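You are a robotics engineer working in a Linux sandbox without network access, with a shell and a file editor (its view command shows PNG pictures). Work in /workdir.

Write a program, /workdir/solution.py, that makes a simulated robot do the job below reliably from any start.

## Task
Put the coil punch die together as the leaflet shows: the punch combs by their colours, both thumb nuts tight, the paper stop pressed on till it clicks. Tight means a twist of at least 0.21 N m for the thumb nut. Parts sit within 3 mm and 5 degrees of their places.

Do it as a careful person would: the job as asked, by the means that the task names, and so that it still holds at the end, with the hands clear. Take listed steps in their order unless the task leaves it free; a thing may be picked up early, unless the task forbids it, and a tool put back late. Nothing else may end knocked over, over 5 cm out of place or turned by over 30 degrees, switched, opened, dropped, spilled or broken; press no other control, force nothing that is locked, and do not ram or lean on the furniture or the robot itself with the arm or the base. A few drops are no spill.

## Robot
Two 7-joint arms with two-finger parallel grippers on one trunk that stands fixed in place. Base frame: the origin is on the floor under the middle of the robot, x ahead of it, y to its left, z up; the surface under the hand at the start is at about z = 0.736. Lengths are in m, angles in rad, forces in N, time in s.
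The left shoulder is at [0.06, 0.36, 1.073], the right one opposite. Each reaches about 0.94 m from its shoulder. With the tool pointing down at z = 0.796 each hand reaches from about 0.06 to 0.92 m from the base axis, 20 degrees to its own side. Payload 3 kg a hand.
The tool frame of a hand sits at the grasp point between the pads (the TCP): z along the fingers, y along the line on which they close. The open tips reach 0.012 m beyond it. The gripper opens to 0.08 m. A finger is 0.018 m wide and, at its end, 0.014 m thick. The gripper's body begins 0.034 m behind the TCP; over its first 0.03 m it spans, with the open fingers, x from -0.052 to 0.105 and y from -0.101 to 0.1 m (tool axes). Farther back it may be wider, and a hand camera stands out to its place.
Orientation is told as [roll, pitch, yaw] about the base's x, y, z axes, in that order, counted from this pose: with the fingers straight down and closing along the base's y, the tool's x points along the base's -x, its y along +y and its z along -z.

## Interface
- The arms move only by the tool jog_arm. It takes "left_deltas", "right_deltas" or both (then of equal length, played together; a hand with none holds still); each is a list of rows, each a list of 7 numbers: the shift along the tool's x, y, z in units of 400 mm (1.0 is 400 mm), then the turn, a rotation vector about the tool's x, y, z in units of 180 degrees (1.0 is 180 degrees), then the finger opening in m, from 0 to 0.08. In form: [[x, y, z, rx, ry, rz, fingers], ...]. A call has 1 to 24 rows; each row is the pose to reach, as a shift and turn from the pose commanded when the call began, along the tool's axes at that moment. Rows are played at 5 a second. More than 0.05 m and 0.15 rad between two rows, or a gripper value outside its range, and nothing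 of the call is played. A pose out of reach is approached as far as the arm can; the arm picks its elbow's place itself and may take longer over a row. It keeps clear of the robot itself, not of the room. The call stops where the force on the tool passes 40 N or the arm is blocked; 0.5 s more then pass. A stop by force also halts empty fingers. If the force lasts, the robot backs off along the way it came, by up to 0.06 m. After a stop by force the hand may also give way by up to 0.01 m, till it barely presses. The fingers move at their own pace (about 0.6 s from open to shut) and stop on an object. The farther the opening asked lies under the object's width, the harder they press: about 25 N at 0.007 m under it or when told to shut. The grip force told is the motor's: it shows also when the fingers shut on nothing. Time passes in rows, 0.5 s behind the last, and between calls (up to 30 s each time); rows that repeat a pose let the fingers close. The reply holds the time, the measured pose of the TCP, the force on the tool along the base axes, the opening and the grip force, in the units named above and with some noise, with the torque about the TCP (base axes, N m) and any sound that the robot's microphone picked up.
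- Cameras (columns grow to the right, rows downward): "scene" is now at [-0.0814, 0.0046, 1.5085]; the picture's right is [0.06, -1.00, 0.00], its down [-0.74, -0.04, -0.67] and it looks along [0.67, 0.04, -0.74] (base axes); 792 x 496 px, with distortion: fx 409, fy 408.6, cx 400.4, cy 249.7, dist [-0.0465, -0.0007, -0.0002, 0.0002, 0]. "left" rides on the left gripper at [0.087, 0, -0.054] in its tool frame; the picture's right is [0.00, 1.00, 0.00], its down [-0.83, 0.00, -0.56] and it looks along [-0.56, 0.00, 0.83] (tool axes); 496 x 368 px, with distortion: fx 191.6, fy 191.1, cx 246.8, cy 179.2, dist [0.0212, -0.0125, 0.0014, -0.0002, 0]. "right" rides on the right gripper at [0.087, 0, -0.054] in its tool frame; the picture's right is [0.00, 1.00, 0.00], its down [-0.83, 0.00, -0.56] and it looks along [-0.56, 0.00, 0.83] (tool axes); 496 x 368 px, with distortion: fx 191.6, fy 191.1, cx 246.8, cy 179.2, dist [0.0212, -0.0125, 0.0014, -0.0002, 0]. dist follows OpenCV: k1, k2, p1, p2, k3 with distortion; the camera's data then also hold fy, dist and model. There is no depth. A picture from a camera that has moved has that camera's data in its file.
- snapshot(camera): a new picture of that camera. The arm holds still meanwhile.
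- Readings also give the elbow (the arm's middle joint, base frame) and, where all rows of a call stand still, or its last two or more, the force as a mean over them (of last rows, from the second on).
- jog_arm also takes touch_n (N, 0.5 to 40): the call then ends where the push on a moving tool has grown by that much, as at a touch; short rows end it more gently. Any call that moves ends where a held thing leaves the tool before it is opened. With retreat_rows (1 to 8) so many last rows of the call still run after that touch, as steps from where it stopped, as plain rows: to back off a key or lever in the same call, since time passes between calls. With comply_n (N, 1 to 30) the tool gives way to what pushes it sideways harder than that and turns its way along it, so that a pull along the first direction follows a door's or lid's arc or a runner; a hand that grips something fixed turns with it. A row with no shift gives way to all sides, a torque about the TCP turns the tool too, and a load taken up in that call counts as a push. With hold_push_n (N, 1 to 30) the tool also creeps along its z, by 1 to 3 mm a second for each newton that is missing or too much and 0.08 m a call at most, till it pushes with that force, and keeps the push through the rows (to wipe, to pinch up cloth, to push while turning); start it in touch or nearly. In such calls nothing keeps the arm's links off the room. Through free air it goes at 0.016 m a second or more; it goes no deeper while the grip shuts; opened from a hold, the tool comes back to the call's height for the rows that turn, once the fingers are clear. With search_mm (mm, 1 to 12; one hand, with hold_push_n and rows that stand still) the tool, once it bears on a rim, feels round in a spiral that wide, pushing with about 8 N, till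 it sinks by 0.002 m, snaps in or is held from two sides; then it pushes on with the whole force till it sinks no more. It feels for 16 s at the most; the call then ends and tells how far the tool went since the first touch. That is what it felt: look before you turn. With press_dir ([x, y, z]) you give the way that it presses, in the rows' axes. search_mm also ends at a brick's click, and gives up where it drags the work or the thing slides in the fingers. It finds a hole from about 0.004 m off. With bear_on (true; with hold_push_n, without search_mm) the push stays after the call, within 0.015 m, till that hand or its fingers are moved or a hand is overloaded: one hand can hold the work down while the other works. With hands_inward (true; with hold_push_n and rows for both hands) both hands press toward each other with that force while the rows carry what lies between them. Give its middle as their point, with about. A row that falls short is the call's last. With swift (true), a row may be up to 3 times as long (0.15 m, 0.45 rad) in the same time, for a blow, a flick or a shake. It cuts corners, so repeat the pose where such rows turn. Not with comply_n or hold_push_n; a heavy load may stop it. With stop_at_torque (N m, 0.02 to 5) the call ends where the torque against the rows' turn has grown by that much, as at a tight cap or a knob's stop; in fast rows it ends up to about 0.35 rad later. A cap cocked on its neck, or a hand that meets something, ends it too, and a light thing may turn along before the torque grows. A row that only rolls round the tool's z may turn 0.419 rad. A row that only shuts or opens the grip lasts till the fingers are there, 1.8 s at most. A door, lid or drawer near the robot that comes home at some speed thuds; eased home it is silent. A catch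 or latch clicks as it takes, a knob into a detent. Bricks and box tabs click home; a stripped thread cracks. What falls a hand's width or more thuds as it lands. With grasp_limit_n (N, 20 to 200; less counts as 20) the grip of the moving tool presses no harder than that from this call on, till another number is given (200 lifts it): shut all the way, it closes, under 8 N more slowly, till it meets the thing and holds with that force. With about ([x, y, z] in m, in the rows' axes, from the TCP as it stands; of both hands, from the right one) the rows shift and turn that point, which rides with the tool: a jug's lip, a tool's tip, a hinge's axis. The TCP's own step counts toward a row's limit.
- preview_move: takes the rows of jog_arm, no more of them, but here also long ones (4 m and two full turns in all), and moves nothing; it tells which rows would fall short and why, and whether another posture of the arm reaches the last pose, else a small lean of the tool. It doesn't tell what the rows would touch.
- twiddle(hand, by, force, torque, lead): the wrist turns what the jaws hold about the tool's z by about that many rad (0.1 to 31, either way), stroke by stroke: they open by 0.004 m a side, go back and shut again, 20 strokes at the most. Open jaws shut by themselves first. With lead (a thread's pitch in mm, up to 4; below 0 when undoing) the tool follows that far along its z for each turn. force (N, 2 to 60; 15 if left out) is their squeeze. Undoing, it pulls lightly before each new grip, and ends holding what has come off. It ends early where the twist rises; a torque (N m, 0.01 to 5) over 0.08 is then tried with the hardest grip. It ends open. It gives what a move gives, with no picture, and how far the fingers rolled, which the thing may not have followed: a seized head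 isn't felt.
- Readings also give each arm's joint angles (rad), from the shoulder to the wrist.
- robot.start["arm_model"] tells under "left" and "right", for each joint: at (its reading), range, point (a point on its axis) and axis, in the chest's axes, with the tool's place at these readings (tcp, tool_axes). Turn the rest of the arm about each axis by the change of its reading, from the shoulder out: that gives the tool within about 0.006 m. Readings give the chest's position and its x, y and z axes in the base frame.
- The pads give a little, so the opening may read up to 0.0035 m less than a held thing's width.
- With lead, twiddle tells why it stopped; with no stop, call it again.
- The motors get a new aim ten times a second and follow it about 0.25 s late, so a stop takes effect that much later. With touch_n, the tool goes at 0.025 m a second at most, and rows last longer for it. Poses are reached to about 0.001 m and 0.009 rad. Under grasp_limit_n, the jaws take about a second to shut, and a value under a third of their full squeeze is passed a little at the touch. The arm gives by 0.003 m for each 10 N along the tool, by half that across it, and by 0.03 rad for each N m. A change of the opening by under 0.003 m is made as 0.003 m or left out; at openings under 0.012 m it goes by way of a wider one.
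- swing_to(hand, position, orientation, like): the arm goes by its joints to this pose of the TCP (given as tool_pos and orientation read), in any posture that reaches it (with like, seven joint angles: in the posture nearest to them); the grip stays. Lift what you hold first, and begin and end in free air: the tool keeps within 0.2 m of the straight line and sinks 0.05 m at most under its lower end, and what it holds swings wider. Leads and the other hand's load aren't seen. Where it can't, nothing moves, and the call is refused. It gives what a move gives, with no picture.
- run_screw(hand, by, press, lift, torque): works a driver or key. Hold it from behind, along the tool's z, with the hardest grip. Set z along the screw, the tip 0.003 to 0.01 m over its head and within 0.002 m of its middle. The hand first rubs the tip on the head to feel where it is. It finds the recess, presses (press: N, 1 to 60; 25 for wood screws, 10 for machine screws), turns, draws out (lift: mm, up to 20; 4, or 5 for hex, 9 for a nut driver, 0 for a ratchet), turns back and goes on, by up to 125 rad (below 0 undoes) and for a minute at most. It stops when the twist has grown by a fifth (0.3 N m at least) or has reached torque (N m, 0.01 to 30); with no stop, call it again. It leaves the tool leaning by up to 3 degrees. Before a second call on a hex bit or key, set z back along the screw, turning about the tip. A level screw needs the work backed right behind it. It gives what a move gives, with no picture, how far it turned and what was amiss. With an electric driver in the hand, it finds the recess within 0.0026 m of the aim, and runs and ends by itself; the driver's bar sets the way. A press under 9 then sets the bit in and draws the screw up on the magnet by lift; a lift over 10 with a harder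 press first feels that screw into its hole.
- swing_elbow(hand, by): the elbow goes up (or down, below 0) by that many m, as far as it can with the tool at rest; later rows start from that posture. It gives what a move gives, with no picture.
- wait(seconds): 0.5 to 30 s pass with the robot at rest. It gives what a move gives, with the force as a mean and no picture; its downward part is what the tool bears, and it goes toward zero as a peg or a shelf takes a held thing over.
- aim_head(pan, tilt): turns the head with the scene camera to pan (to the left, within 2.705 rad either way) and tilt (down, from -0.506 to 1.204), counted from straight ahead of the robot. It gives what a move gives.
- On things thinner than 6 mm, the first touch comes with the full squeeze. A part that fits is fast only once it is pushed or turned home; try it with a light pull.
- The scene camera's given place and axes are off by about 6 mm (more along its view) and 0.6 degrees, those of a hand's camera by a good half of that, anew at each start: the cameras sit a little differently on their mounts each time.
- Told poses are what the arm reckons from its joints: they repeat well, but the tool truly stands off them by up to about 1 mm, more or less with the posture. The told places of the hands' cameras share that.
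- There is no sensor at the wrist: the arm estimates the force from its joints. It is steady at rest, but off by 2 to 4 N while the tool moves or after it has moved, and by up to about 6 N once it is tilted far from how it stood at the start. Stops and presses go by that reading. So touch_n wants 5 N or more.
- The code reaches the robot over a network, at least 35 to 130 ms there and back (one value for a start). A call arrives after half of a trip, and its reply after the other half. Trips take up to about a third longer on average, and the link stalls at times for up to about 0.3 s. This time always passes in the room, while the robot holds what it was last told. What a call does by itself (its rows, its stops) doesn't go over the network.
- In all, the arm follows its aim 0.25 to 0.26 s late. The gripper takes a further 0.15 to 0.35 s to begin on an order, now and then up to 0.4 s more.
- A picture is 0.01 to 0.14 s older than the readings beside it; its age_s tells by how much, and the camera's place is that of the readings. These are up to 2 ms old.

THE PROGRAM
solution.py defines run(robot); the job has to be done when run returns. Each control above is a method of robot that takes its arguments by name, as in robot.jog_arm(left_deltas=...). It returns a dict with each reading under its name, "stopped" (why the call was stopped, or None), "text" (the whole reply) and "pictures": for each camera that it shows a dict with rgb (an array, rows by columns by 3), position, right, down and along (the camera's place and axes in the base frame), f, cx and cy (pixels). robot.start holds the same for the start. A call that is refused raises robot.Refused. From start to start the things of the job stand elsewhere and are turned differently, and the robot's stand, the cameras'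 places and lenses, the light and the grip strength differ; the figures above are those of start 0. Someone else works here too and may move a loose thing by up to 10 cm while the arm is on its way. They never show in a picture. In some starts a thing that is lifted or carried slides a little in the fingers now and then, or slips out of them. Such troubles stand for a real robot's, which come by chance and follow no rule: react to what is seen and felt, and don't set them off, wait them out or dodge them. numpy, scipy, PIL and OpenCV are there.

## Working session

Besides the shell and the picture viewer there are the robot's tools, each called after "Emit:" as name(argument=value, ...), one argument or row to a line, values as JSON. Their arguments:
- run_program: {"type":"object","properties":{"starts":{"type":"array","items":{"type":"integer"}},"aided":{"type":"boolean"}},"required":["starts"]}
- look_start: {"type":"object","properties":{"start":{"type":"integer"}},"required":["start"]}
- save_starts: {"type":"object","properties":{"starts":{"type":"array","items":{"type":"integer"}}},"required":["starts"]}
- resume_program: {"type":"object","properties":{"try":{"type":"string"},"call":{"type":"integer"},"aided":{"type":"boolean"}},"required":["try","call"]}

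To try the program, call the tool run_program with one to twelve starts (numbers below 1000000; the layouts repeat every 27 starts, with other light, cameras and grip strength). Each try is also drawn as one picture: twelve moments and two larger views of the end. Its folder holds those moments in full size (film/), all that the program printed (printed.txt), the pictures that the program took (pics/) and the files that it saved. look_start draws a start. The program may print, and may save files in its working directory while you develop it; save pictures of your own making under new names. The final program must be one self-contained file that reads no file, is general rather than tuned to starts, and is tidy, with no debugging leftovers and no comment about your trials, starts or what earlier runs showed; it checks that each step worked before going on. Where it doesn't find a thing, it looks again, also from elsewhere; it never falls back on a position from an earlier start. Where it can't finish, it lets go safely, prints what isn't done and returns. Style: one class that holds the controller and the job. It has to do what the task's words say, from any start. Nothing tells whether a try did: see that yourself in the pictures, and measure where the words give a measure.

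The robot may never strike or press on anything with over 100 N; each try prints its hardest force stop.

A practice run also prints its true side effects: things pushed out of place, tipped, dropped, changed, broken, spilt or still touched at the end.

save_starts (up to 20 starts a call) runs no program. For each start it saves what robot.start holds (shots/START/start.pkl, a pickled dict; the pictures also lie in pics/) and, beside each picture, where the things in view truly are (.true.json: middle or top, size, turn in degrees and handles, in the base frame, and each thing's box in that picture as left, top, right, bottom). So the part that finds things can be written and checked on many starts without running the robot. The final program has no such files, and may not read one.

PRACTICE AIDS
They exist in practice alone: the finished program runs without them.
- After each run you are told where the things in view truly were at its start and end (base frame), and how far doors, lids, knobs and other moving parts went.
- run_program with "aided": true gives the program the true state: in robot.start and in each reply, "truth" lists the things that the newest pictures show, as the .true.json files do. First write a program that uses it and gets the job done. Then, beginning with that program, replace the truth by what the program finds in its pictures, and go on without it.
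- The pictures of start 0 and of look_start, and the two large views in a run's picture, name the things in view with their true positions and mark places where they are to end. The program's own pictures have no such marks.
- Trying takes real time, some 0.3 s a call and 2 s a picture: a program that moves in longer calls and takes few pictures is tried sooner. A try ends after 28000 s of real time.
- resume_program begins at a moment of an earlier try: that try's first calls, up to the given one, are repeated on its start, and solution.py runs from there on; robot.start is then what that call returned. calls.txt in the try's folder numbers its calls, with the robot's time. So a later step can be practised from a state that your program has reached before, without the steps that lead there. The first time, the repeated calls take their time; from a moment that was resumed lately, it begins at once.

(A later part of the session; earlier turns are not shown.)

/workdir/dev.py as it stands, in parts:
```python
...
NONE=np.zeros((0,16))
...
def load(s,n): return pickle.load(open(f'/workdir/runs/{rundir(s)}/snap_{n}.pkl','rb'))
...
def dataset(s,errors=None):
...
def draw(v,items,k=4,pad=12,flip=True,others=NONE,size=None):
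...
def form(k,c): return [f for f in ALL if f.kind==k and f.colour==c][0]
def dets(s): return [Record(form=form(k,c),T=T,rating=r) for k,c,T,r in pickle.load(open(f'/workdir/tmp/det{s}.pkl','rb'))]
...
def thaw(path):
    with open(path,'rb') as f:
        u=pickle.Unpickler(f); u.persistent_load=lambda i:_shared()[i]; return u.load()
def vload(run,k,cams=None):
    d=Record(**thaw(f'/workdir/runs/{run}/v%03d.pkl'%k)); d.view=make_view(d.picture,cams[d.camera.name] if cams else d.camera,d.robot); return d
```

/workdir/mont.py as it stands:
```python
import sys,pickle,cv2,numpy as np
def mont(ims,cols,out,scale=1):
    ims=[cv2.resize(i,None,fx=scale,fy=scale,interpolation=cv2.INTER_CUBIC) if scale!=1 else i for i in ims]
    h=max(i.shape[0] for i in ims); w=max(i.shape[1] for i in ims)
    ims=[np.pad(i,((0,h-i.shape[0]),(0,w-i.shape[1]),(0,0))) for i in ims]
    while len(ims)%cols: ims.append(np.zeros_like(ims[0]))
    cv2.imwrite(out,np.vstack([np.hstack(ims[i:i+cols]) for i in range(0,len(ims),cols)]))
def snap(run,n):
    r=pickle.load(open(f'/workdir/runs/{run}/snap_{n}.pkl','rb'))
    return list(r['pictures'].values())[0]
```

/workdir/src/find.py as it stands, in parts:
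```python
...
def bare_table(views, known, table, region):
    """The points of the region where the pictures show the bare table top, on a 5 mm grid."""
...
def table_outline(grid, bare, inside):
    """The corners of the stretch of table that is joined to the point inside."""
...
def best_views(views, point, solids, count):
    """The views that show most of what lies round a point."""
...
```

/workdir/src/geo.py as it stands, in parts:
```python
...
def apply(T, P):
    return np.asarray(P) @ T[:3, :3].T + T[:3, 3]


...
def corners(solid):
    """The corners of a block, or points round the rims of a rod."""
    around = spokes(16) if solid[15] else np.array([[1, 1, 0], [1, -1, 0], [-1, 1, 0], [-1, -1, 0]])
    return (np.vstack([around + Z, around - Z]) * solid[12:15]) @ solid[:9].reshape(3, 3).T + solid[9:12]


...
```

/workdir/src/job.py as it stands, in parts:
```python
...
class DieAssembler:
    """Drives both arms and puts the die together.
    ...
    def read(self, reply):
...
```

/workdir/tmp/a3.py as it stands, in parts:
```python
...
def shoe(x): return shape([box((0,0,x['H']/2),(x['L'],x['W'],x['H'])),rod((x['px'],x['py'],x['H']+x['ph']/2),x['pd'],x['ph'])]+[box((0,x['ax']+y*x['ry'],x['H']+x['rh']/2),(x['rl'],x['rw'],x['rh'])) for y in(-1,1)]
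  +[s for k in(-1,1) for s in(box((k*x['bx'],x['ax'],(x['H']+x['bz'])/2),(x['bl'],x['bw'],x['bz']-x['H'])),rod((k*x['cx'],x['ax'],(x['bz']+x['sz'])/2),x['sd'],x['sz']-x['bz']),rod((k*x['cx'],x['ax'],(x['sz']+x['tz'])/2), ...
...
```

View /workdir/tmp/m.png

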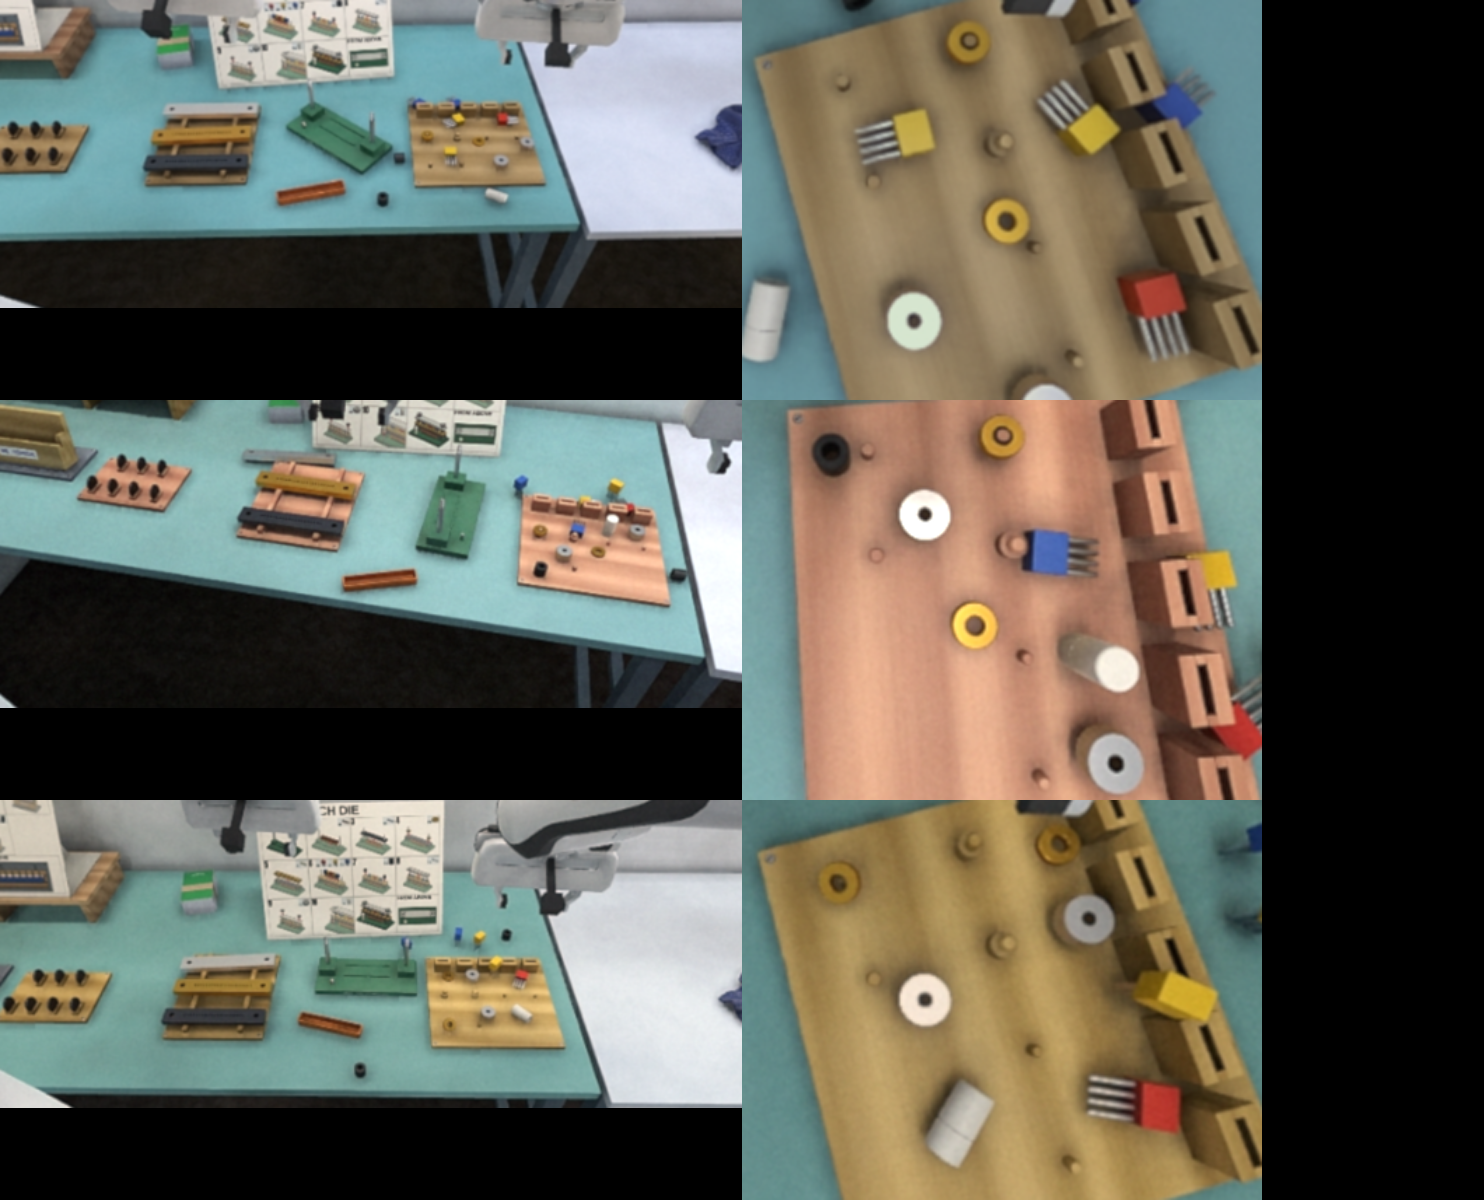

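Emit:
run_program(
  starts=[28,31,32,35,36,37],
  aided=true,
)

```text
start 28: the program ran to its end; ended at 204 s after 114 calls; force stops 0; side effects: none; picture: runs/022_start28/film.png
truly, at the start (base frame, m): die shoe middle [0.724, 0.126, 0.787], turned 152.0 degrees; chip pan middle [0.555, 0.134, 0.739], turned -97.0 degrees; die plate middle [0.556, 0.395, 0.757], turned -83.0 degrees; guide plate middle [0.635, 0.405, 0.758], turned -83.0 degrees; top bar middle [0.715, 0.414, 0.758], turned -83.0 degrees; punch comb middle [0.733, -0.029, 0.748], turned 72.0 degrees; punch comb middle [0.816, -0.15, 0.748], turned 176.0 degrees; punch comb middle [0.75, -0.299, 0.753], turned 16.0 degrees; punch comb middle [0.784, -0.195, 0.767], turned -83.0 degrees; punch comb middle [0.772, -0.099, 0.768], turned -83.0 degrees; spacer ring middle [0.642, -0.069, 0.743], turned -84.0 degrees; pillar sleeve middle [0.823, -0.088, 0.741], turned 130.0 degrees; spacer ring middle [0.604, -0.13, 0.749], turned -95.0 degrees; pillar sleeve middle [0.539, -0.106, 0.741], turned -34.0 degrees; thumb nut middle [0.677, -0.238, 0.749], turned 175.0 degrees; thumb nut middle [0.703, -0.327, 0.739], turned -139.0 degrees
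truly, at the end (base frame, m): die shoe middle [0.724, 0.126, 0.787], turned 152.0 degrees; chip pan middle [0.555, 0.134, 0.739], turned -97.0 degrees; die plate middle [0.556, 0.395, 0.757], turned -83.0 degrees; guide plate middle [0.635, 0.405, 0.758], turned -83.0 degrees; top bar middle [0.715, 0.414, 0.758], turned -83.0 degrees; punch comb middle [0.733, -0.029, 0.748], turned 72.0 degrees; punch comb middle [0.816, -0.15, 0.748], turned 176.0 degrees; punch comb middle [0.75, -0.299, 0.753], turned 16.0 degrees; punch comb middle [0.784, -0.195, 0.767], turned -83.0 degrees; punch comb middle [0.772, -0.099, 0.768], turned -83.0 degrees; spacer ring middle [0.642, -0.069, 0.743], turned -84.0 degrees; pillar sleeve middle [0.823, -0.088, 0.741], turned 130.0 degrees; spacer ring middle [0.604, -0.13, 0.749], turned -95.0 degrees; pillar sleeve middle [0.539, -0.106, 0.741], turned -34.0 degrees; thumb nut middle [0.677, -0.238, 0.749], turned 175.0 degrees; thumb nut middle [0.703, -0.327, 0.739], turned -139.0 degrees
Not done: chip pan, die plate, spacer ring, spacer ring, guide plate, blue comb, yellow comb, red comb, yellow comb, blue comb, sleeve, sleeve, top bar, thumb nut, thumb nut, paper stop

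start 31: the program ran to its end; ended at 1841 s after 988 calls; force stops 0; side effects: none; picture: runs/022_start31/film.png
truly, at the start (base frame, m): die shoe middle [0.6, 0.181, 0.794], turned 99.0 degrees; chip pan middle [0.728, 0.233, 0.747], turned 110.0 degrees; die plate middle [0.557, 0.431, 0.765], turned -89.0 degrees; guide plate middle [0.467, 0.275, 0.744], turned -100.0 degrees; top bar middle [0.724, 0.409, 0.754], turned 178.0 degrees; punch comb middle [0.789, -0.019, 0.758], turned 124.0 degrees; punch comb middle [0.681, -0.15, 0.756], turned -18.0 degrees; punch comb middle [0.792, -0.2, 0.76], turned -53.0 degrees; punch comb middle [0.718, -0.181, 0.774], turned -89.0 degrees; punch comb middle [0.78, -0.134, 0.758], turned 104.0 degrees; spacer ring middle [0.657, -0.045, 0.751], turned -102.0 degrees; pillar sleeve middle [0.501, 0.128, 0.748], turned -50.0 degrees; spacer ring middle [0.582, -0.137, 0.751], turned -86.0 degrees; pillar sleeve middle [0.5, 0.064, 0.748], turned -167.0 degrees; thumb nut middle [0.573, -0.088, 0.757], turned -13.0 degrees; thumb nut middle [0.653, -0.212, 0.757], turned -148.0 degrees
truly, at the end (base frame, m): die shoe middle [0.6, 0.181, 0.794], turned 99.0 degrees; chip pan middle [0.588, 0.179, 0.763], turned 99.0 degrees; die plate middle [0.588, 0.179, 0.779], turned -82.0 degrees; guide plate middle [0.588, 0.179, 0.796], turned -82.0 degrees; top bar middle [0.588, 0.179, 0.828], turned 99.0 degrees; punch comb middle [0.592, 0.155, 0.8], turned -82.0 degrees; punch comb middle [0.581, 0.228, 0.801], turned 98.0 degrees; thumb nut middle [0.575, 0.263, 0.843], turned -21.0 degrees; thumb nut middle [0.601, 0.095, 0.843], turned -166.0 degrees; paper stop middle [0.641, 0.114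, 0.774], turned 132.0 degrees; binding disc middle [0.584, 0.727, 0.764], turned -89.0 degrees; binding disc middle [0.584, 0.773, 0.764], turned -89.0 degrees
The die is put together.

start 32: the program ran to its end; ended at 3394 s after 2389 calls; force stops 0; side effects: none; picture: runs/022_start32/film.png
truly, at the start (base frame, m): die shoe middle [0.725, 0.005, 0.797], turned 95.0 degrees; chip pan middle [0.595, 0.018, 0.749], turned 99.0 degrees; die plate middle [0.61, 0.298, 0.767], turned -90.0 degrees; guide plate middle [0.519, 0.23, 0.746], turned -97.0 degrees; top bar middle [0.828, 0.356, 0.754], turned -116.0 degrees; punch comb middle [0.817, -0.191, 0.761], turned -178.0 degrees; punch comb middle [0.825, -0.286, 0.762], turned 83.0 degrees; punch comb middle [0.789, -0.411, 0.753], turned -95.0 degrees; punch comb middle [0.763, -0.316, 0.777], turned -90.0 degrees; punch comb middle [0.733, -0.23, 0.758], turned -12.0 degrees; spacer ring middle [0.617, -0.202, 0.753], turned -113.0 degrees; pillar sleeve middle [0.482, -0.111, 0.751], turned -25.0 degrees; spacer ring middle [0.683, -0.172, 0.763], turned -88.0 degrees; pillar sleeve middle [0.499, -0.272, 0.751], turned -107.0 degrees; thumb nut middle [0.669, -0.288, 0.759], turned 134.0 degrees; thumb nut middle [0.605, -0.32, 0.759], turned -154.0 degrees
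truly, at the end (base frame, m): die shoe middle [0.725, 0.005, 0.797], turned 95.0 degrees; chip pan middle [0.713, 0.004, 0.765], turned 95.0 degrees; die plate middle [0.713, 0.004, 0.781], turned -85.0 degrees; guide plate middle [0.713, 0.004, 0.798], turned -85.0 degrees; top bar middle [0.828, 0.356, 0.754], turned -116.0 degrees; punch comb middle [0.718, -0.046, 0.804], turned -85.0 degrees; punch comb middle [0.825, -0.286, 0.762], turned 83.0 degrees; punch comb middle [0.789, -0.411, 0.753], turned -95.0 degrees; punch comb middle [0.763, -0.316, 0.777], turned -90.0 degrees; punch comb middle [0.708, 0.053, 0.804], turned 95.0 degrees; pillar sleeve middle [0.482, -0.111, 0.751], turned -25.0 degrees; pillar sleeve middle [0.499, -0.272, 0.751], turned -107.0 degrees; thumb nut middle [0.669, -0.288, 0.759], turned 134.0 degrees; thumb nut middle [0.605, -0.32, 0.759], turned -154.0 degrees; paper stop middle [0.587, -0.429, 0.751], turned 27.0 degrees; binding disc middle [0.641, 0.594, 0.766], turned -90.0 degrees
Not done: yellow comb, red comb, yellow comb, sleeve, sleeve, top bar, thumb nut, thumb nut, paper stop

start 35: the program ran to its end; ended at 216 s after 114 calls; force stops 0; side effects: none; picture: runs/022_start35/film.png
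truly, at the start (base frame, m): die shoe middle [0.71, 0.085, 0.791], turned 129.0 degrees; chip pan middle [0.519, 0.066, 0.743], turned 79.0 degrees; die plate middle [0.611, 0.338, 0.761], turned -95.0 degrees; guide plate middle [0.691, 0.332, 0.762], turned -95.0 degrees; top bar middle [0.842, 0.348, 0.748], turned 27.0 degrees; punch comb middle [0.681, -0.096, 0.755], turned -168.0 degrees; punch comb middle [0.721, -0.237, 0.771], turned -95.0 degrees; punch comb middle [0.68, -0.288, 0.752], turned -105.0 degrees; punch comb middle [0.76, -0.296, 0.752], turned -38.0 degrees; punch comb middle [0.771, -0.226, 0.745], turned 63.0 degrees; spacer ring middle [0.69, -0.139, 0.747], turned -90.0 degrees; pillar sleeve middle [0.464, -0.139, 0.745], turned -123.0 degrees; spacer ring middle [0.643, -0.175, 0.747], turned -96.0 degrees; pillar sleeve middle [0.843, -0.263, 0.745], turned 94.0 degrees; thumb nut middle [0.586, -0.179, 0.753], turned 144.0 degrees; thumb nut middle [0.61, -0.279, 0.753], turned -86.0 degrees
truly, at the end (base frame, m): die shoe middle [0.71, 0.085, 0.791], turned 129.0 degrees; chip pan middle [0.519, 0.066, 0.743], turned 79.0 degrees; die plate middle [0.611, 0.338, 0.761], turned -95.0 degrees; guide plate middle [0.691, 0.332, 0.762], turned -95.0 degrees; top bar middle [0.842, 0.348, 0.748], turned 27.0 degrees; punch comb middle [0.681, -0.096, 0.755], turned -168.0 degrees; punch comb middle [0.721, -0.237, 0.771], turned -95.0 degrees; punch comb middle [0.68, -0.288, 0.752], turned -105.0 degrees; punch comb middle [0.76, -0.296, 0.752], turned -38.0 degrees; punch comb middle [0.771, -0.226, 0.745], turned 63.0 degrees; spacer ring middle [0.69, -0.139, 0.747], turned -90.0 degrees; pillar sleeve middle [0.464, -0.139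, 0.745], turned -123.0 degrees; spacer ring middle [0.643, -0.175, 0.747], turned -96.0 degrees; pillar sleeve middle [0.843, -0.263, 0.745], turned 94.0 degrees; thumb nut middle [0.586, -0.179, 0.753], turned 144.0 degrees; thumb nut middle [0.61, -0.279, 0.753], turned -86.0 degrees
Not done: chip pan, die plate, spacer ring, spacer ring, guide plate, blue comb, yellow comb, red comb, yellow comb, blue comb, sleeve, sleeve, top bar, thumb nut, thumb nut, paper stop

start 36: the program ran to its end; ended at 295 s after 101 calls; force stops 0; side effects: none; picture: runs/022_start36/film.png
truly, at the start (base frame, m): die shoe middle [0.688, 0.107, 0.788], turned -93.0 degrees; chip pan middle [0.849, 0.225, 0.74], turned 85.0 degrees; die plate middle [0.633, 0.376, 0.758], turned -97.0 degrees; guide plate middle [0.785, 0.12, 0.737], turned -94.0 degrees; top bar middle [0.751, 0.395, 0.759], turned -93.0 degrees; punch comb middle [0.813, -0.097, 0.752], turned -120.0 degrees; punch comb middle [0.688, -0.226, 0.749], turned 107.0 degrees; punch comb middle [0.663, -0.349, 0.739], turned -100.0 degrees; punch comb middle [0.793, -0.265, 0.753], turned -49.0 degrees; punch comb middle [0.703, -0.123, 0.749], turned 22.0 degrees; spacer ring middle [0.592, -0.118, 0.744], turned -81.0 degrees; pillar sleeve middle [0.483, -0.309, 0.742], turned 52.0 degrees; spacer ring middle [0.623, -0.173, 0.744], turned -67.0 degrees; pillar sleeve middle [0.514, -0.047, 0.742], turned -121.0 degrees; thumb nut middle [0.65, -0.252, 0.75], turned 106.0 degrees; thumb nut middle [0.655, -0.322, 0.75], turned 69.0 degrees
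truly, at the end (base frame, m): die shoe middle [0.688, 0.107, 0.788], turned -93.0 degrees; chip pan middle [0.849, 0.225, 0.74], turned 85.0 degrees; die plate middle [0.633, 0.376, 0.758], turned -97.0 degrees; guide plate middle [0.785, 0.12, 0.737], turned -94.0 degrees; top bar middle [0.751, 0.395, 0.759], turned -93.0 degrees; punch comb middle [0.813, -0.097, 0.752], turned -120.0 degrees; punch comb middle [0.688, -0.226, 0.749], turned 107.0 degrees; punch comb middle [0.663, -0.349, 0.739], turned -100.0 degrees; punch comb middle [0.793, -0.265, 0.753], turned -49.0 degrees; punch comb middle [0.703, -0.123, 0.749], turned 22.0 degrees; spacer ring middle [0.592, -0.118, 0.744], turned -81.0 degrees; pillar sleeve middle [0.483, -0.309, 0.742], turned 52.0 degrees; spacer ring middle [0.623, -0.173, 0.744], turned -67.0 degrees; pillar sleeve middle [0.514, -0.047, 0.742], turned -121.0 degrees; thumb nut middle [0.65, -0.252, 0.75], turned 106.0 degrees; thumb nut middle [0.655, -0.322, 0.75], turned 69.0 degrees
Not done: chip pan, die plate, spacer ring, spacer ring, guide plate, blue comb, yellow comb, red comb, yellow comb, blue comb, sleeve, sleeve, top bar, thumb nut, thumb nut, paper stop

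start 37: the program ran to its end; ended at 1664 s after 868 calls; force stops 0; side effects: none; picture: runs/022_start37/film.png
truly, at the start (base frame, m): die shoe middle [0.649, 0.106, 0.798], turned 117.0 degrees; chip pan middle [0.472, 0.012, 0.751], turned -47.0 degrees; die plate middle [0.507, 0.384, 0.769], turned -84.0 degrees; guide plate middle [0.443, 0.283, 0.748], turned 88.0 degrees; top bar middle [0.736, 0.431, 0.755], turned 38.0 degrees; punch comb middle [0.802, -0.054, 0.762], turned -67.0 degrees; punch comb middle [0.788, -0.143, 0.763], turned 27.0 degrees; punch comb middle [0.803, -0.3, 0.764], turned -141.0 degrees; punch comb middle [0.83, -0.249, 0.763], turned 54.0 degrees; punch comb middle [0.759, -0.101, 0.762], turned -101.0 degrees; spacer ring middle [0.586, -0.087, 0.755], turned -94.0 degrees; pillar sleeve middle [0.769, 0.19, 0.752], turned -67.0 degrees; spacer ring middle [0.658, -0.155, 0.755], turned -82.0 degrees; pillar sleeve middle [0.761, -0.198, 0.762], turned -179.0 degrees; thumb nut middle [0.663, -0.231, 0.761], turned -77.0 degrees; thumb nut middle [0.68, -0.323, 0.751], turned -4.0 degrees
truly, at the end (base frame, m): die shoe middle [0.649, 0.106, 0.798], turned 117.0 degrees; chip pan middle [0.638, 0.101, 0.767], turned -63.0 degrees; die plate middle [0.638, 0.101, 0.783], turned -63.0 degrees; guide plate middle [0.638, 0.1, 0.8], turned 117.0 degrees; top bar middle [0.638, 0.1, 0.833], turned -62.0 degrees; punch comb middle [0.615, 0.144, 0.805], turned -62.0 degrees; punch comb middle [0.649, 0.078, 0.804], turned 117.0 degrees; punch comb middle [0.638, 0.1, 0.803], turned -63.0 degrees; punch comb middle [0.626, 0.122, 0.804], turned 118.0 degrees; punch comb middle [0.661, 0.056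, 0.805], turned -63.0 degrees; pillar sleeve middle [0.599, 0.176, 0.816], turned -119.0 degrees; pillar sleeve middle [0.677, 0.025, 0.816], turned -108.0 degrees; thumb nut middle [0.599, 0.176, 0.848], turned -90.0 degrees; thumb nut middle [0.677, 0.025, 0.848], turned -13.0 degrees; paper stop middle [0.71, 0.056, 0.778], turned 96.0 degrees; binding disc middle [0.505, 0.681, 0.768], turned -84.0 degrees
The die is put together.
```

```bash
cd /workdir && ./sm 022 9; ./lg 022_start28 | head -24 | cut -c1-200
```

```text
== 022_start28 plans 0
 105 189 85 SETBACK no hand can take hold of the part
 106 191 85 SETBACK no hand can take hold of the part
 107 192 85 SETBACK no hand can take hold of the part
 108 194 86 SETBACK no hand can take hold of the part
 109 195 86 SETBACK no hand can take hold of the part
 110 197 87 SETBACK no hand can take hold of the part
 111 198 87 SETBACK no hand can take hold of the part
 114 204 87 END ['chip pan', 'die plate', 'spacer ring', 'spacer ring', 'guide plate', 'blue comb', 'yellow comb', 'red comb', 'yellow comb', 'blue comb', 'sleeve', 'slee
== 022_start31 plans 21
 482 749 102 SLIDE steel [-0.007 0.013 0.] [0.047 0. 0.009]
 662 1344 115 SETBACK the part has slipped out of the jaws
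 663 1344 115 HUNT stop [0.62 -0.12 0.84]
 702 1397 121 SETBACK the part cannot be put there as it is held
 742 1454 124 SETBACK the part cannot be put there as it is held
 846 1631 134 SETBACK the paper stop is not home yet
 873 1665 136 SETBACK the part cannot be put there as it is held
 880 1677 136 SETBACK the part has slipped out of the jaws
 881 1678 136 HUNT stop [0.501 0.045 0.783]
== 022_start32 plans 8
 99 184 59 HUNT comb [0.678 -0.267 0.74]
 244 385 68 HUNT comb [0.678 -0.267 0.74]
 393 593 78 HUNT comb [0.678 -0.267 0.74]
 789 1153 106 SETBACK the part is not to be seen
 790 1154 106 HUNT comb [0.725 0.005 0.74]
 951 1384 112 SETBACK the part is not to be seen
 952 1385 112 HUNT comb [0.725 0.005 0.74]
1111 1606 118 SETBACK the part is not to be seen
1112 1607 118 HUNT comb [0.725 0.005 0.74]
== 022_start35 plans 0
 105 200 83 SETBACK no hand can take hold of the part
 106 202 83 SETBACK no hand can take hold of the part
 107 203 84 SETBACK no hand can take hold of the part
 108 205 84 SETBACK no hand can take hold of the part
 109 206 85 SETBACK no hand can take hold of the part
 110 208 85 SETBACK no hand can take hold of the part
 111 210 86 SETBACK no hand can take hold of the part
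 114 216 86 END ['chip pan', 'die plate', 'spacer ring', 'spacer ring', 'guide plate', 'blue comb', 'yellow comb', 'red comb', 'yellow comb', 'blue comb', 'sleeve', 'slee
== 022_start36 plans 0
 92 175 99 SETBACK no hand can take hold of the part
 93 191 114 SETBACK no hand can take hold of the part
 94 208 130 SETBACK no hand can take hold of the part
 95 224 146 SETBACK no hand can take hold of the part
 96 242 161 SETBACK no hand can take hold of the part
 97 258 176 SETBACK no hand can take hold of the part
 98 274 191 SETBACK no hand can take hold of the part
 101 295 191 END ['chip pan', 'die plate', 'spacer ring', 'spacer ring', 'guide plate', 'blue comb', 'yellow comb', 'red comb', 'yellow comb', 'blue comb', 'sleeve', 'sle
== 022_start37 plans 21
 102 198 72 SETBACK the part is not where it was
 211 364 82 SETBACK the part has slipped out of the jaws
 212 365 82 HUNT ring [0.68 -0.057 0.848]
 766 1479 134 SETBACK the part is not where it was
 798 1522 139 SETBACK the part cannot be put there as it is held
 868 1664 143 END []
 7 9 1 found shoe green v1-1 [0.728 0.127 0.001] 0.57
 38 48 1 shoe [-0.004 -0.004 -0.012] 0.6247785963076916
 38 48 2 found leaflet white v1-7 [0.896 0.109 -0.] 0.78
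 91 125 8 found leaflet white v1-19 [0.895 0.109 0.] 0.80
 91 125 13 found plate slate v1-19 [0.556 0.395 0.028] 0.87
 91 125 14 found plate gold v1-19 [0.635 0.405 0.029] 0.78
 91 125 16 found plate steel v1-19 [0.714 0.415 0.029] 0.84
 91 125 20 found pan orange v1-19 [0.553 0.135 0.008] 0.57
 91 125 32 found comb blue v1-19 [0.772 -0.099 0.048] 0.78 [0.742 -0.032 0.018] 0.50
 91 125 35 found comb yellow v1-19 [0.784 -0.195 0.048] 0.66 [0.817 -0.139 0.019] 0.56
 91 125 38 found comb red v1-19 [0.749 -0.299 0.036] 0.62
 91 125 41 found sleeve black v1-19 [0.539 -0.105 0.011] 0.81 [0.823 -0.088 0.011] 0.69
 91 125 43 found ring gold v1-19 [0.642 -0.068 0.013] 0.69 [0.604 -0.13 0.019] 0.57
 91 125 57 found stop white v1-19 [0.64 -0.322 0.011] 0.54 [0.909 -0.072 0.016] 0.43 [0.957 0.201 0.139] 0.33
 91 125 64 found nut steel v1-19 [0.677 -0.239 0.02] 0.77 [0.703 -0.327 0.01] 0.69 [1.061 0.728 0.013] 0.28
 104 188 84 found pan orange v20-22 [0.554 0.136 0.008] 0.68
 105 189 85 SETBACK no hand can take hold of the part
 106 191 85 SETBACK no hand can take hold of the part
 107 192 85 SETBACK no hand can take hold of the part
 108 194 86 SETBACK no hand can take hold of the part
 109 195 86 SETBACK no hand can take hold of the part
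 110 197 87 SETBACK no hand can take hold of the part
 111 198 87 SETBACK no hand can take hold of the part
 114 204 87 END ['chip pan', 'die plate', 'spacer ring', 'spacer ring', 'guide plate', 'blue comb', 'yellow comb', 'red comb', 'yellow comb', 'blue comb', 'sleeve', 'sleeve', 'top bar', 'thumb nut', '
```

```bash
cd /workdir && export OMP_NUM_THREADS=1; cat > tmp/e1.py <<'EOF'
exec(open('/workdir/devrun.py').read())
def revive(run,k=None):
    ks=sorted(int(f.split('_')[-1][:-4]) for f in glob.glob(f'/workdir/runs/{run}/state_*.pkl')); k=ks[-1] if k is None else max([a for a in ks if a<=k] or ks[:1])
    d=DieAssembler.__new__(DieAssembler); d.__dict__.update(thaw(f'/workdir/runs/{run}/state_{k}.pkl')); d.holds={}; d.note=lambda *a:None
    d.cams={c.name:c for c in [d.head]+[h.camera for h in d.hands]}; d.views=lambda a,b:[vload(run,k,d.cams).view for k in range(a,b+1)]; return d
def tell(d,t): print(t.form.kind,t.form.colour,(t.T[:3,3]-d.table*Z).round(3),'z',t.T[:3,2].round(2),'x',t.T[:3,0].round(2),'r%.2f'%getattr(t,'rating',-1))
EOF
cat > tmp/a.py <<'EOF'
exec(open('/workdir/tmp/e1.py').read())
ims=[]
for r in (28,35,36):
    d=revive('022_start%d'%r); t=[t for t in d.loose if t.form is PAN][0]; tell(d,t)
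    V=d.views(1,19) if r==36 else d.views(20,22)
    for v in best_views(V,t.T[:3,3],NONE,2): ims.append(draw(v,[(PAN,t.T)],size=400,pad=40 if r==36 else 12))
for t in d.fixtures: tell(d,t)
mont(ims,3,'tmp/m.png')
EOF
python tmp/a.py; ./lg 022_start32 | head -40 | cut -c1-200 | grep -E 'comb|HUNT'
```

```text
pan orange [0.554 0.136 0.008] z [-0.11  0.01 -0.99] x [ 0.11  0.99 -0.  ] r0.68
pan orange [0.517 0.066 0.009] z [ 0.11 -0.01 -0.99] x [0.2  0.98 0.01] r0.72
pan orange [0.848 0.224 0.01 ] z [0.03 0.   1.  ] x [ 0.1   1.   -0.01] r0.62
leaflet white [0.912 0.063 0.   ] z [0. 0. 1.] x [ 0.99 -0.15 -0.  ] r0.79
board wood [ 0.651 -0.194  0.   ] z [ 0. -0.  1.] x [ 1.   -0.05 -0.  ] r0.66
rack wood [0.69 0.37 0.  ] z [-0.  0.  1.] x [-1.    0.05 -0.  ] r0.39
 97 133 21 found comb blue v1-19 [0.731 -0.24 0.019] 0.67 [0.817 -0.191 0.032] 0.64
 97 133 30 found comb yellow v1-19
 97 133 32 found comb red v1-19
 99 184 59 HUNT comb [0.678 -0.267 0.74]
 113 202 61 found comb yellow v20-23
 127 223 64 found comb yellow v24-27
 143 247 64 found comb yellow v28-31
 159 269 65 found comb yellow v32-35
 181 300 66 found comb yellow v36-39
 196 319 66 found comb yellow v40-43
 200 325 67 found comb yellow v44-44
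 214 344 67 found comb yellow v45-48
 230 368 68 found comb yellow v49-52
 243 384 68 found comb yellow v53-56
 244 385 68 HUNT comb [0.678 -0.267 0.74]
 263 412 72 found comb yellow v57-60
 278 434 73 found comb yellow v61-64
 293 455 74 found comb yellow v65-68
 307 474 75 found comb yellow v69-72
 330 507 76 found comb yellow v73-76
 345 528 76 found comb yellow v77-80
 349 534 77 found comb yellow v81-81
 363 552 77 found comb yellow v82-85
 379 576 78 found comb yellow v86-89
 392 592 78 found comb yellow v90-93
 393 593 78 HUNT comb [0.678 -0.267 0.74]
 412 620 79 found comb red v94-97
 427 641 80 found comb red v98-101
```

View /workdir/tmp/m.png

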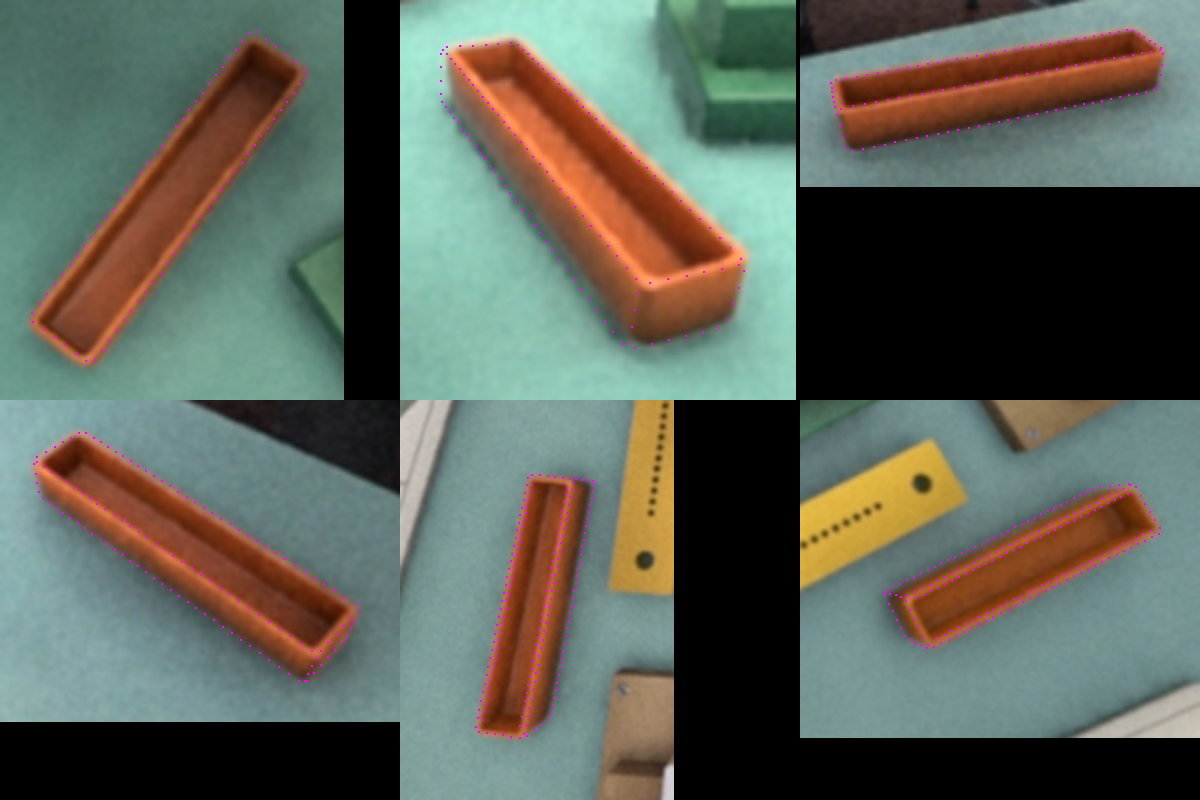

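```bash
cd /workdir && export OMP_NUM_THREADS=1; cat > tmp/a.py <<'EOF'
exec(open('/workdir/tmp/e1.py').read())
d=revive('022_start32',100); V=d.views(1,19)
for t in d.fixtures+d.loose: tell(d,t)
print(d.region)
B=d.fixtures[1].T[:3,3]
ims=[pic(v)[::-1,::-1] for v in best_views([v for v in V if v.camera.name!='scene'],B,NONE,2)]+[cv2.resize(pic(V[0]),(496,310))]
mont(ims,3,'tmp/m.png')
EOF
python tmp/a.py
```

```text
leaflet white [ 0.866 -0.033  0.001] z [0. 0. 1.] x [ 1.    0.01 -0.  ] r0.76
board wood [ 0.678 -0.267  0.   ] z [-0.  0.  1.] x [ 1. -0.  0.] r0.72
rack wood [0.69  0.298 0.   ] z [-0. -0.  1.] x [ 1. -0.  0.] r0.53
plate slate [0.61  0.298 0.028] z [-0.01 -0.    1.  ] x [0. 1. 0.] r0.79
plate gold [0.52  0.23  0.007] z [ 0.01 -0.    1.  ] x [ 0.13  0.99 -0.  ] r0.75
plate steel [0.828 0.356 0.014] z [0.12 0.   0.99] x [ 0.43  0.9  -0.06] r0.78
pan orange [0.595 0.018 0.01 ] z [0.01 0.   1.  ] x [-0.15  0.99 -0.  ] r0.73
comb blue [ 0.731 -0.24   0.019] z [-0.22 -0.98 -0.03] x [ 0.98 -0.22  0.  ] r0.67
comb blue [ 0.817 -0.191  0.032] z [-0.    0.01  1.  ] x [1.   0.03 0.  ] r0.64
sleeve black [ 0.482 -0.111  0.011] z [-0.   -0.01  1.  ] x [1.   0.01 0.  ] r0.84
sleeve black [ 0.499 -0.271  0.011] z [-0.01 -0.    1.  ] x [ 1.   -0.03  0.01] r0.83
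ring gold [ 0.617 -0.202  0.013] z [0.01 0.01 1.  ] x [ 1.   -0.01 -0.01] r0.77
ring gold [ 0.683 -0.172  0.023] z [-0.02 -0.    1.  ] x [0.97 0.24 0.02] r0.69
stop white [ 0.587 -0.429  0.011] z [ 0.89  0.45 -0.01] x [ 0.05 -0.11 -0.99] r0.59
nut steel [ 0.605 -0.319  0.02 ] z [-0.01 -0.01  1.  ] x [1.   0.   0.01] r0.84
nut steel [ 0.669 -0.288  0.02 ] z [-0.01 -0.01  1.  ] x [ 0.98 -0.18  0.01] r0.84
[[ 0.97   0.745]
 [ 0.47   0.745]
 [ 0.465 -0.435]
 [ 0.56  -0.435]
 [ 0.87  -0.185]
 [ 1.095  0.18 ]
 [ 1.095  0.675]]
```

View /workdir/tmp/m.png

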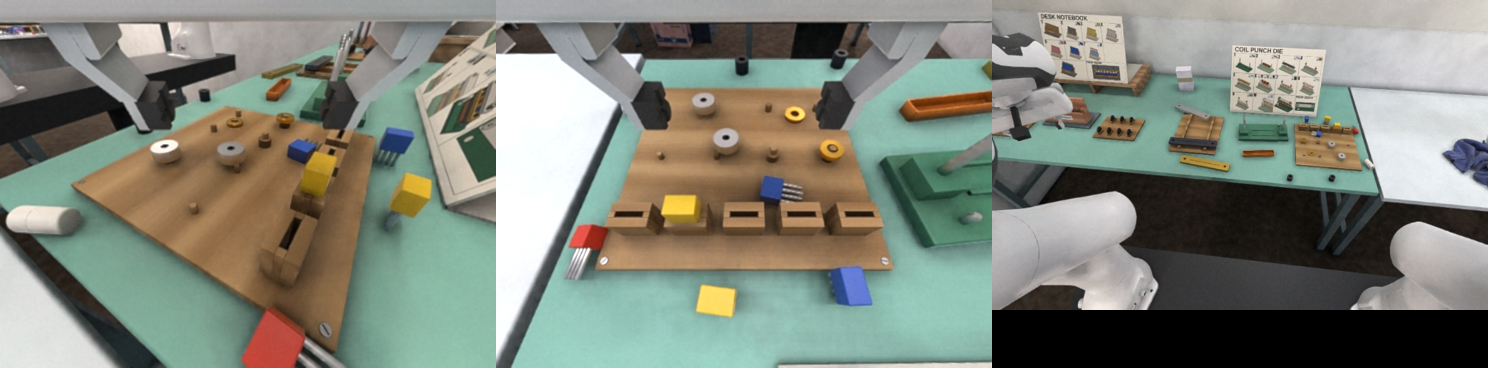

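```bash
cd /workdir && export OMP_NUM_THREADS=1
cat > tmp/a.py <<'EOF'
exec(open('/workdir/tmp/e1.py').read())
big=pickle.load(open('tmp/big.pkl','rb'))
out={}
for r in ['019_start7','019_start23','020_start0','020_start3','020_start20','020_start25']+['022_start%d'%k for k in (28,31,32,35,36,37)]:
    d=revive(r,0); V=d.views(1,19); out[r]=(*bare_table(V,[d.shoe,d.fixtures[0]],d.table,WORKSPACE),d.shoe.T,d.fixtures[1].T,d.fixtures[2].T)
for s in range(27):
    T=big[s]['T']; V=list(dataset(s,big[s]['E'])[0].values())
    out[s]=(*bare_table(V,[Record(form=SHOE,T=T['shoe'])]+[t for t in dets(s) if t.form is LEAFLET],T['shoe'][2,3],WORKSPACE),T['shoe'],T['board'],T['rack'])
pickle.dump(out,open('tmp/bare.pkl','wb'))
EOF
python tmp/a.py; cat > tmp/b.py <<'EOF'
exec(open('/workdir/dev.py').read())
ims=[]
for k,(g,b,S,B,R) in pickle.load(open('tmp/bare.pkl','rb')).items():
    im=np.dstack([np.uint8(b)*160]*3); reg=table_outline(g,b,S[:3,3])
    f=lambda P:np.int32((P[:,:2]-g[0,0])/.005)[:,::-1].copy()
    cv2.polylines(im,[f(reg)],1,(0,0,255)); cv2.polylines(im,[f(apply(B,corners(BOARD.solids[0])[[0,1,3,2]]))],1,(0,255,0))
    ims.append(cv2.resize(im[::-1,::-1],None,fx=.8,fy=.8,interpolation=cv2.INTER_AREA))
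mont(ims,7,'tmp/m.png')
EOF
python tmp/b.py
```

```text
(no output)
```

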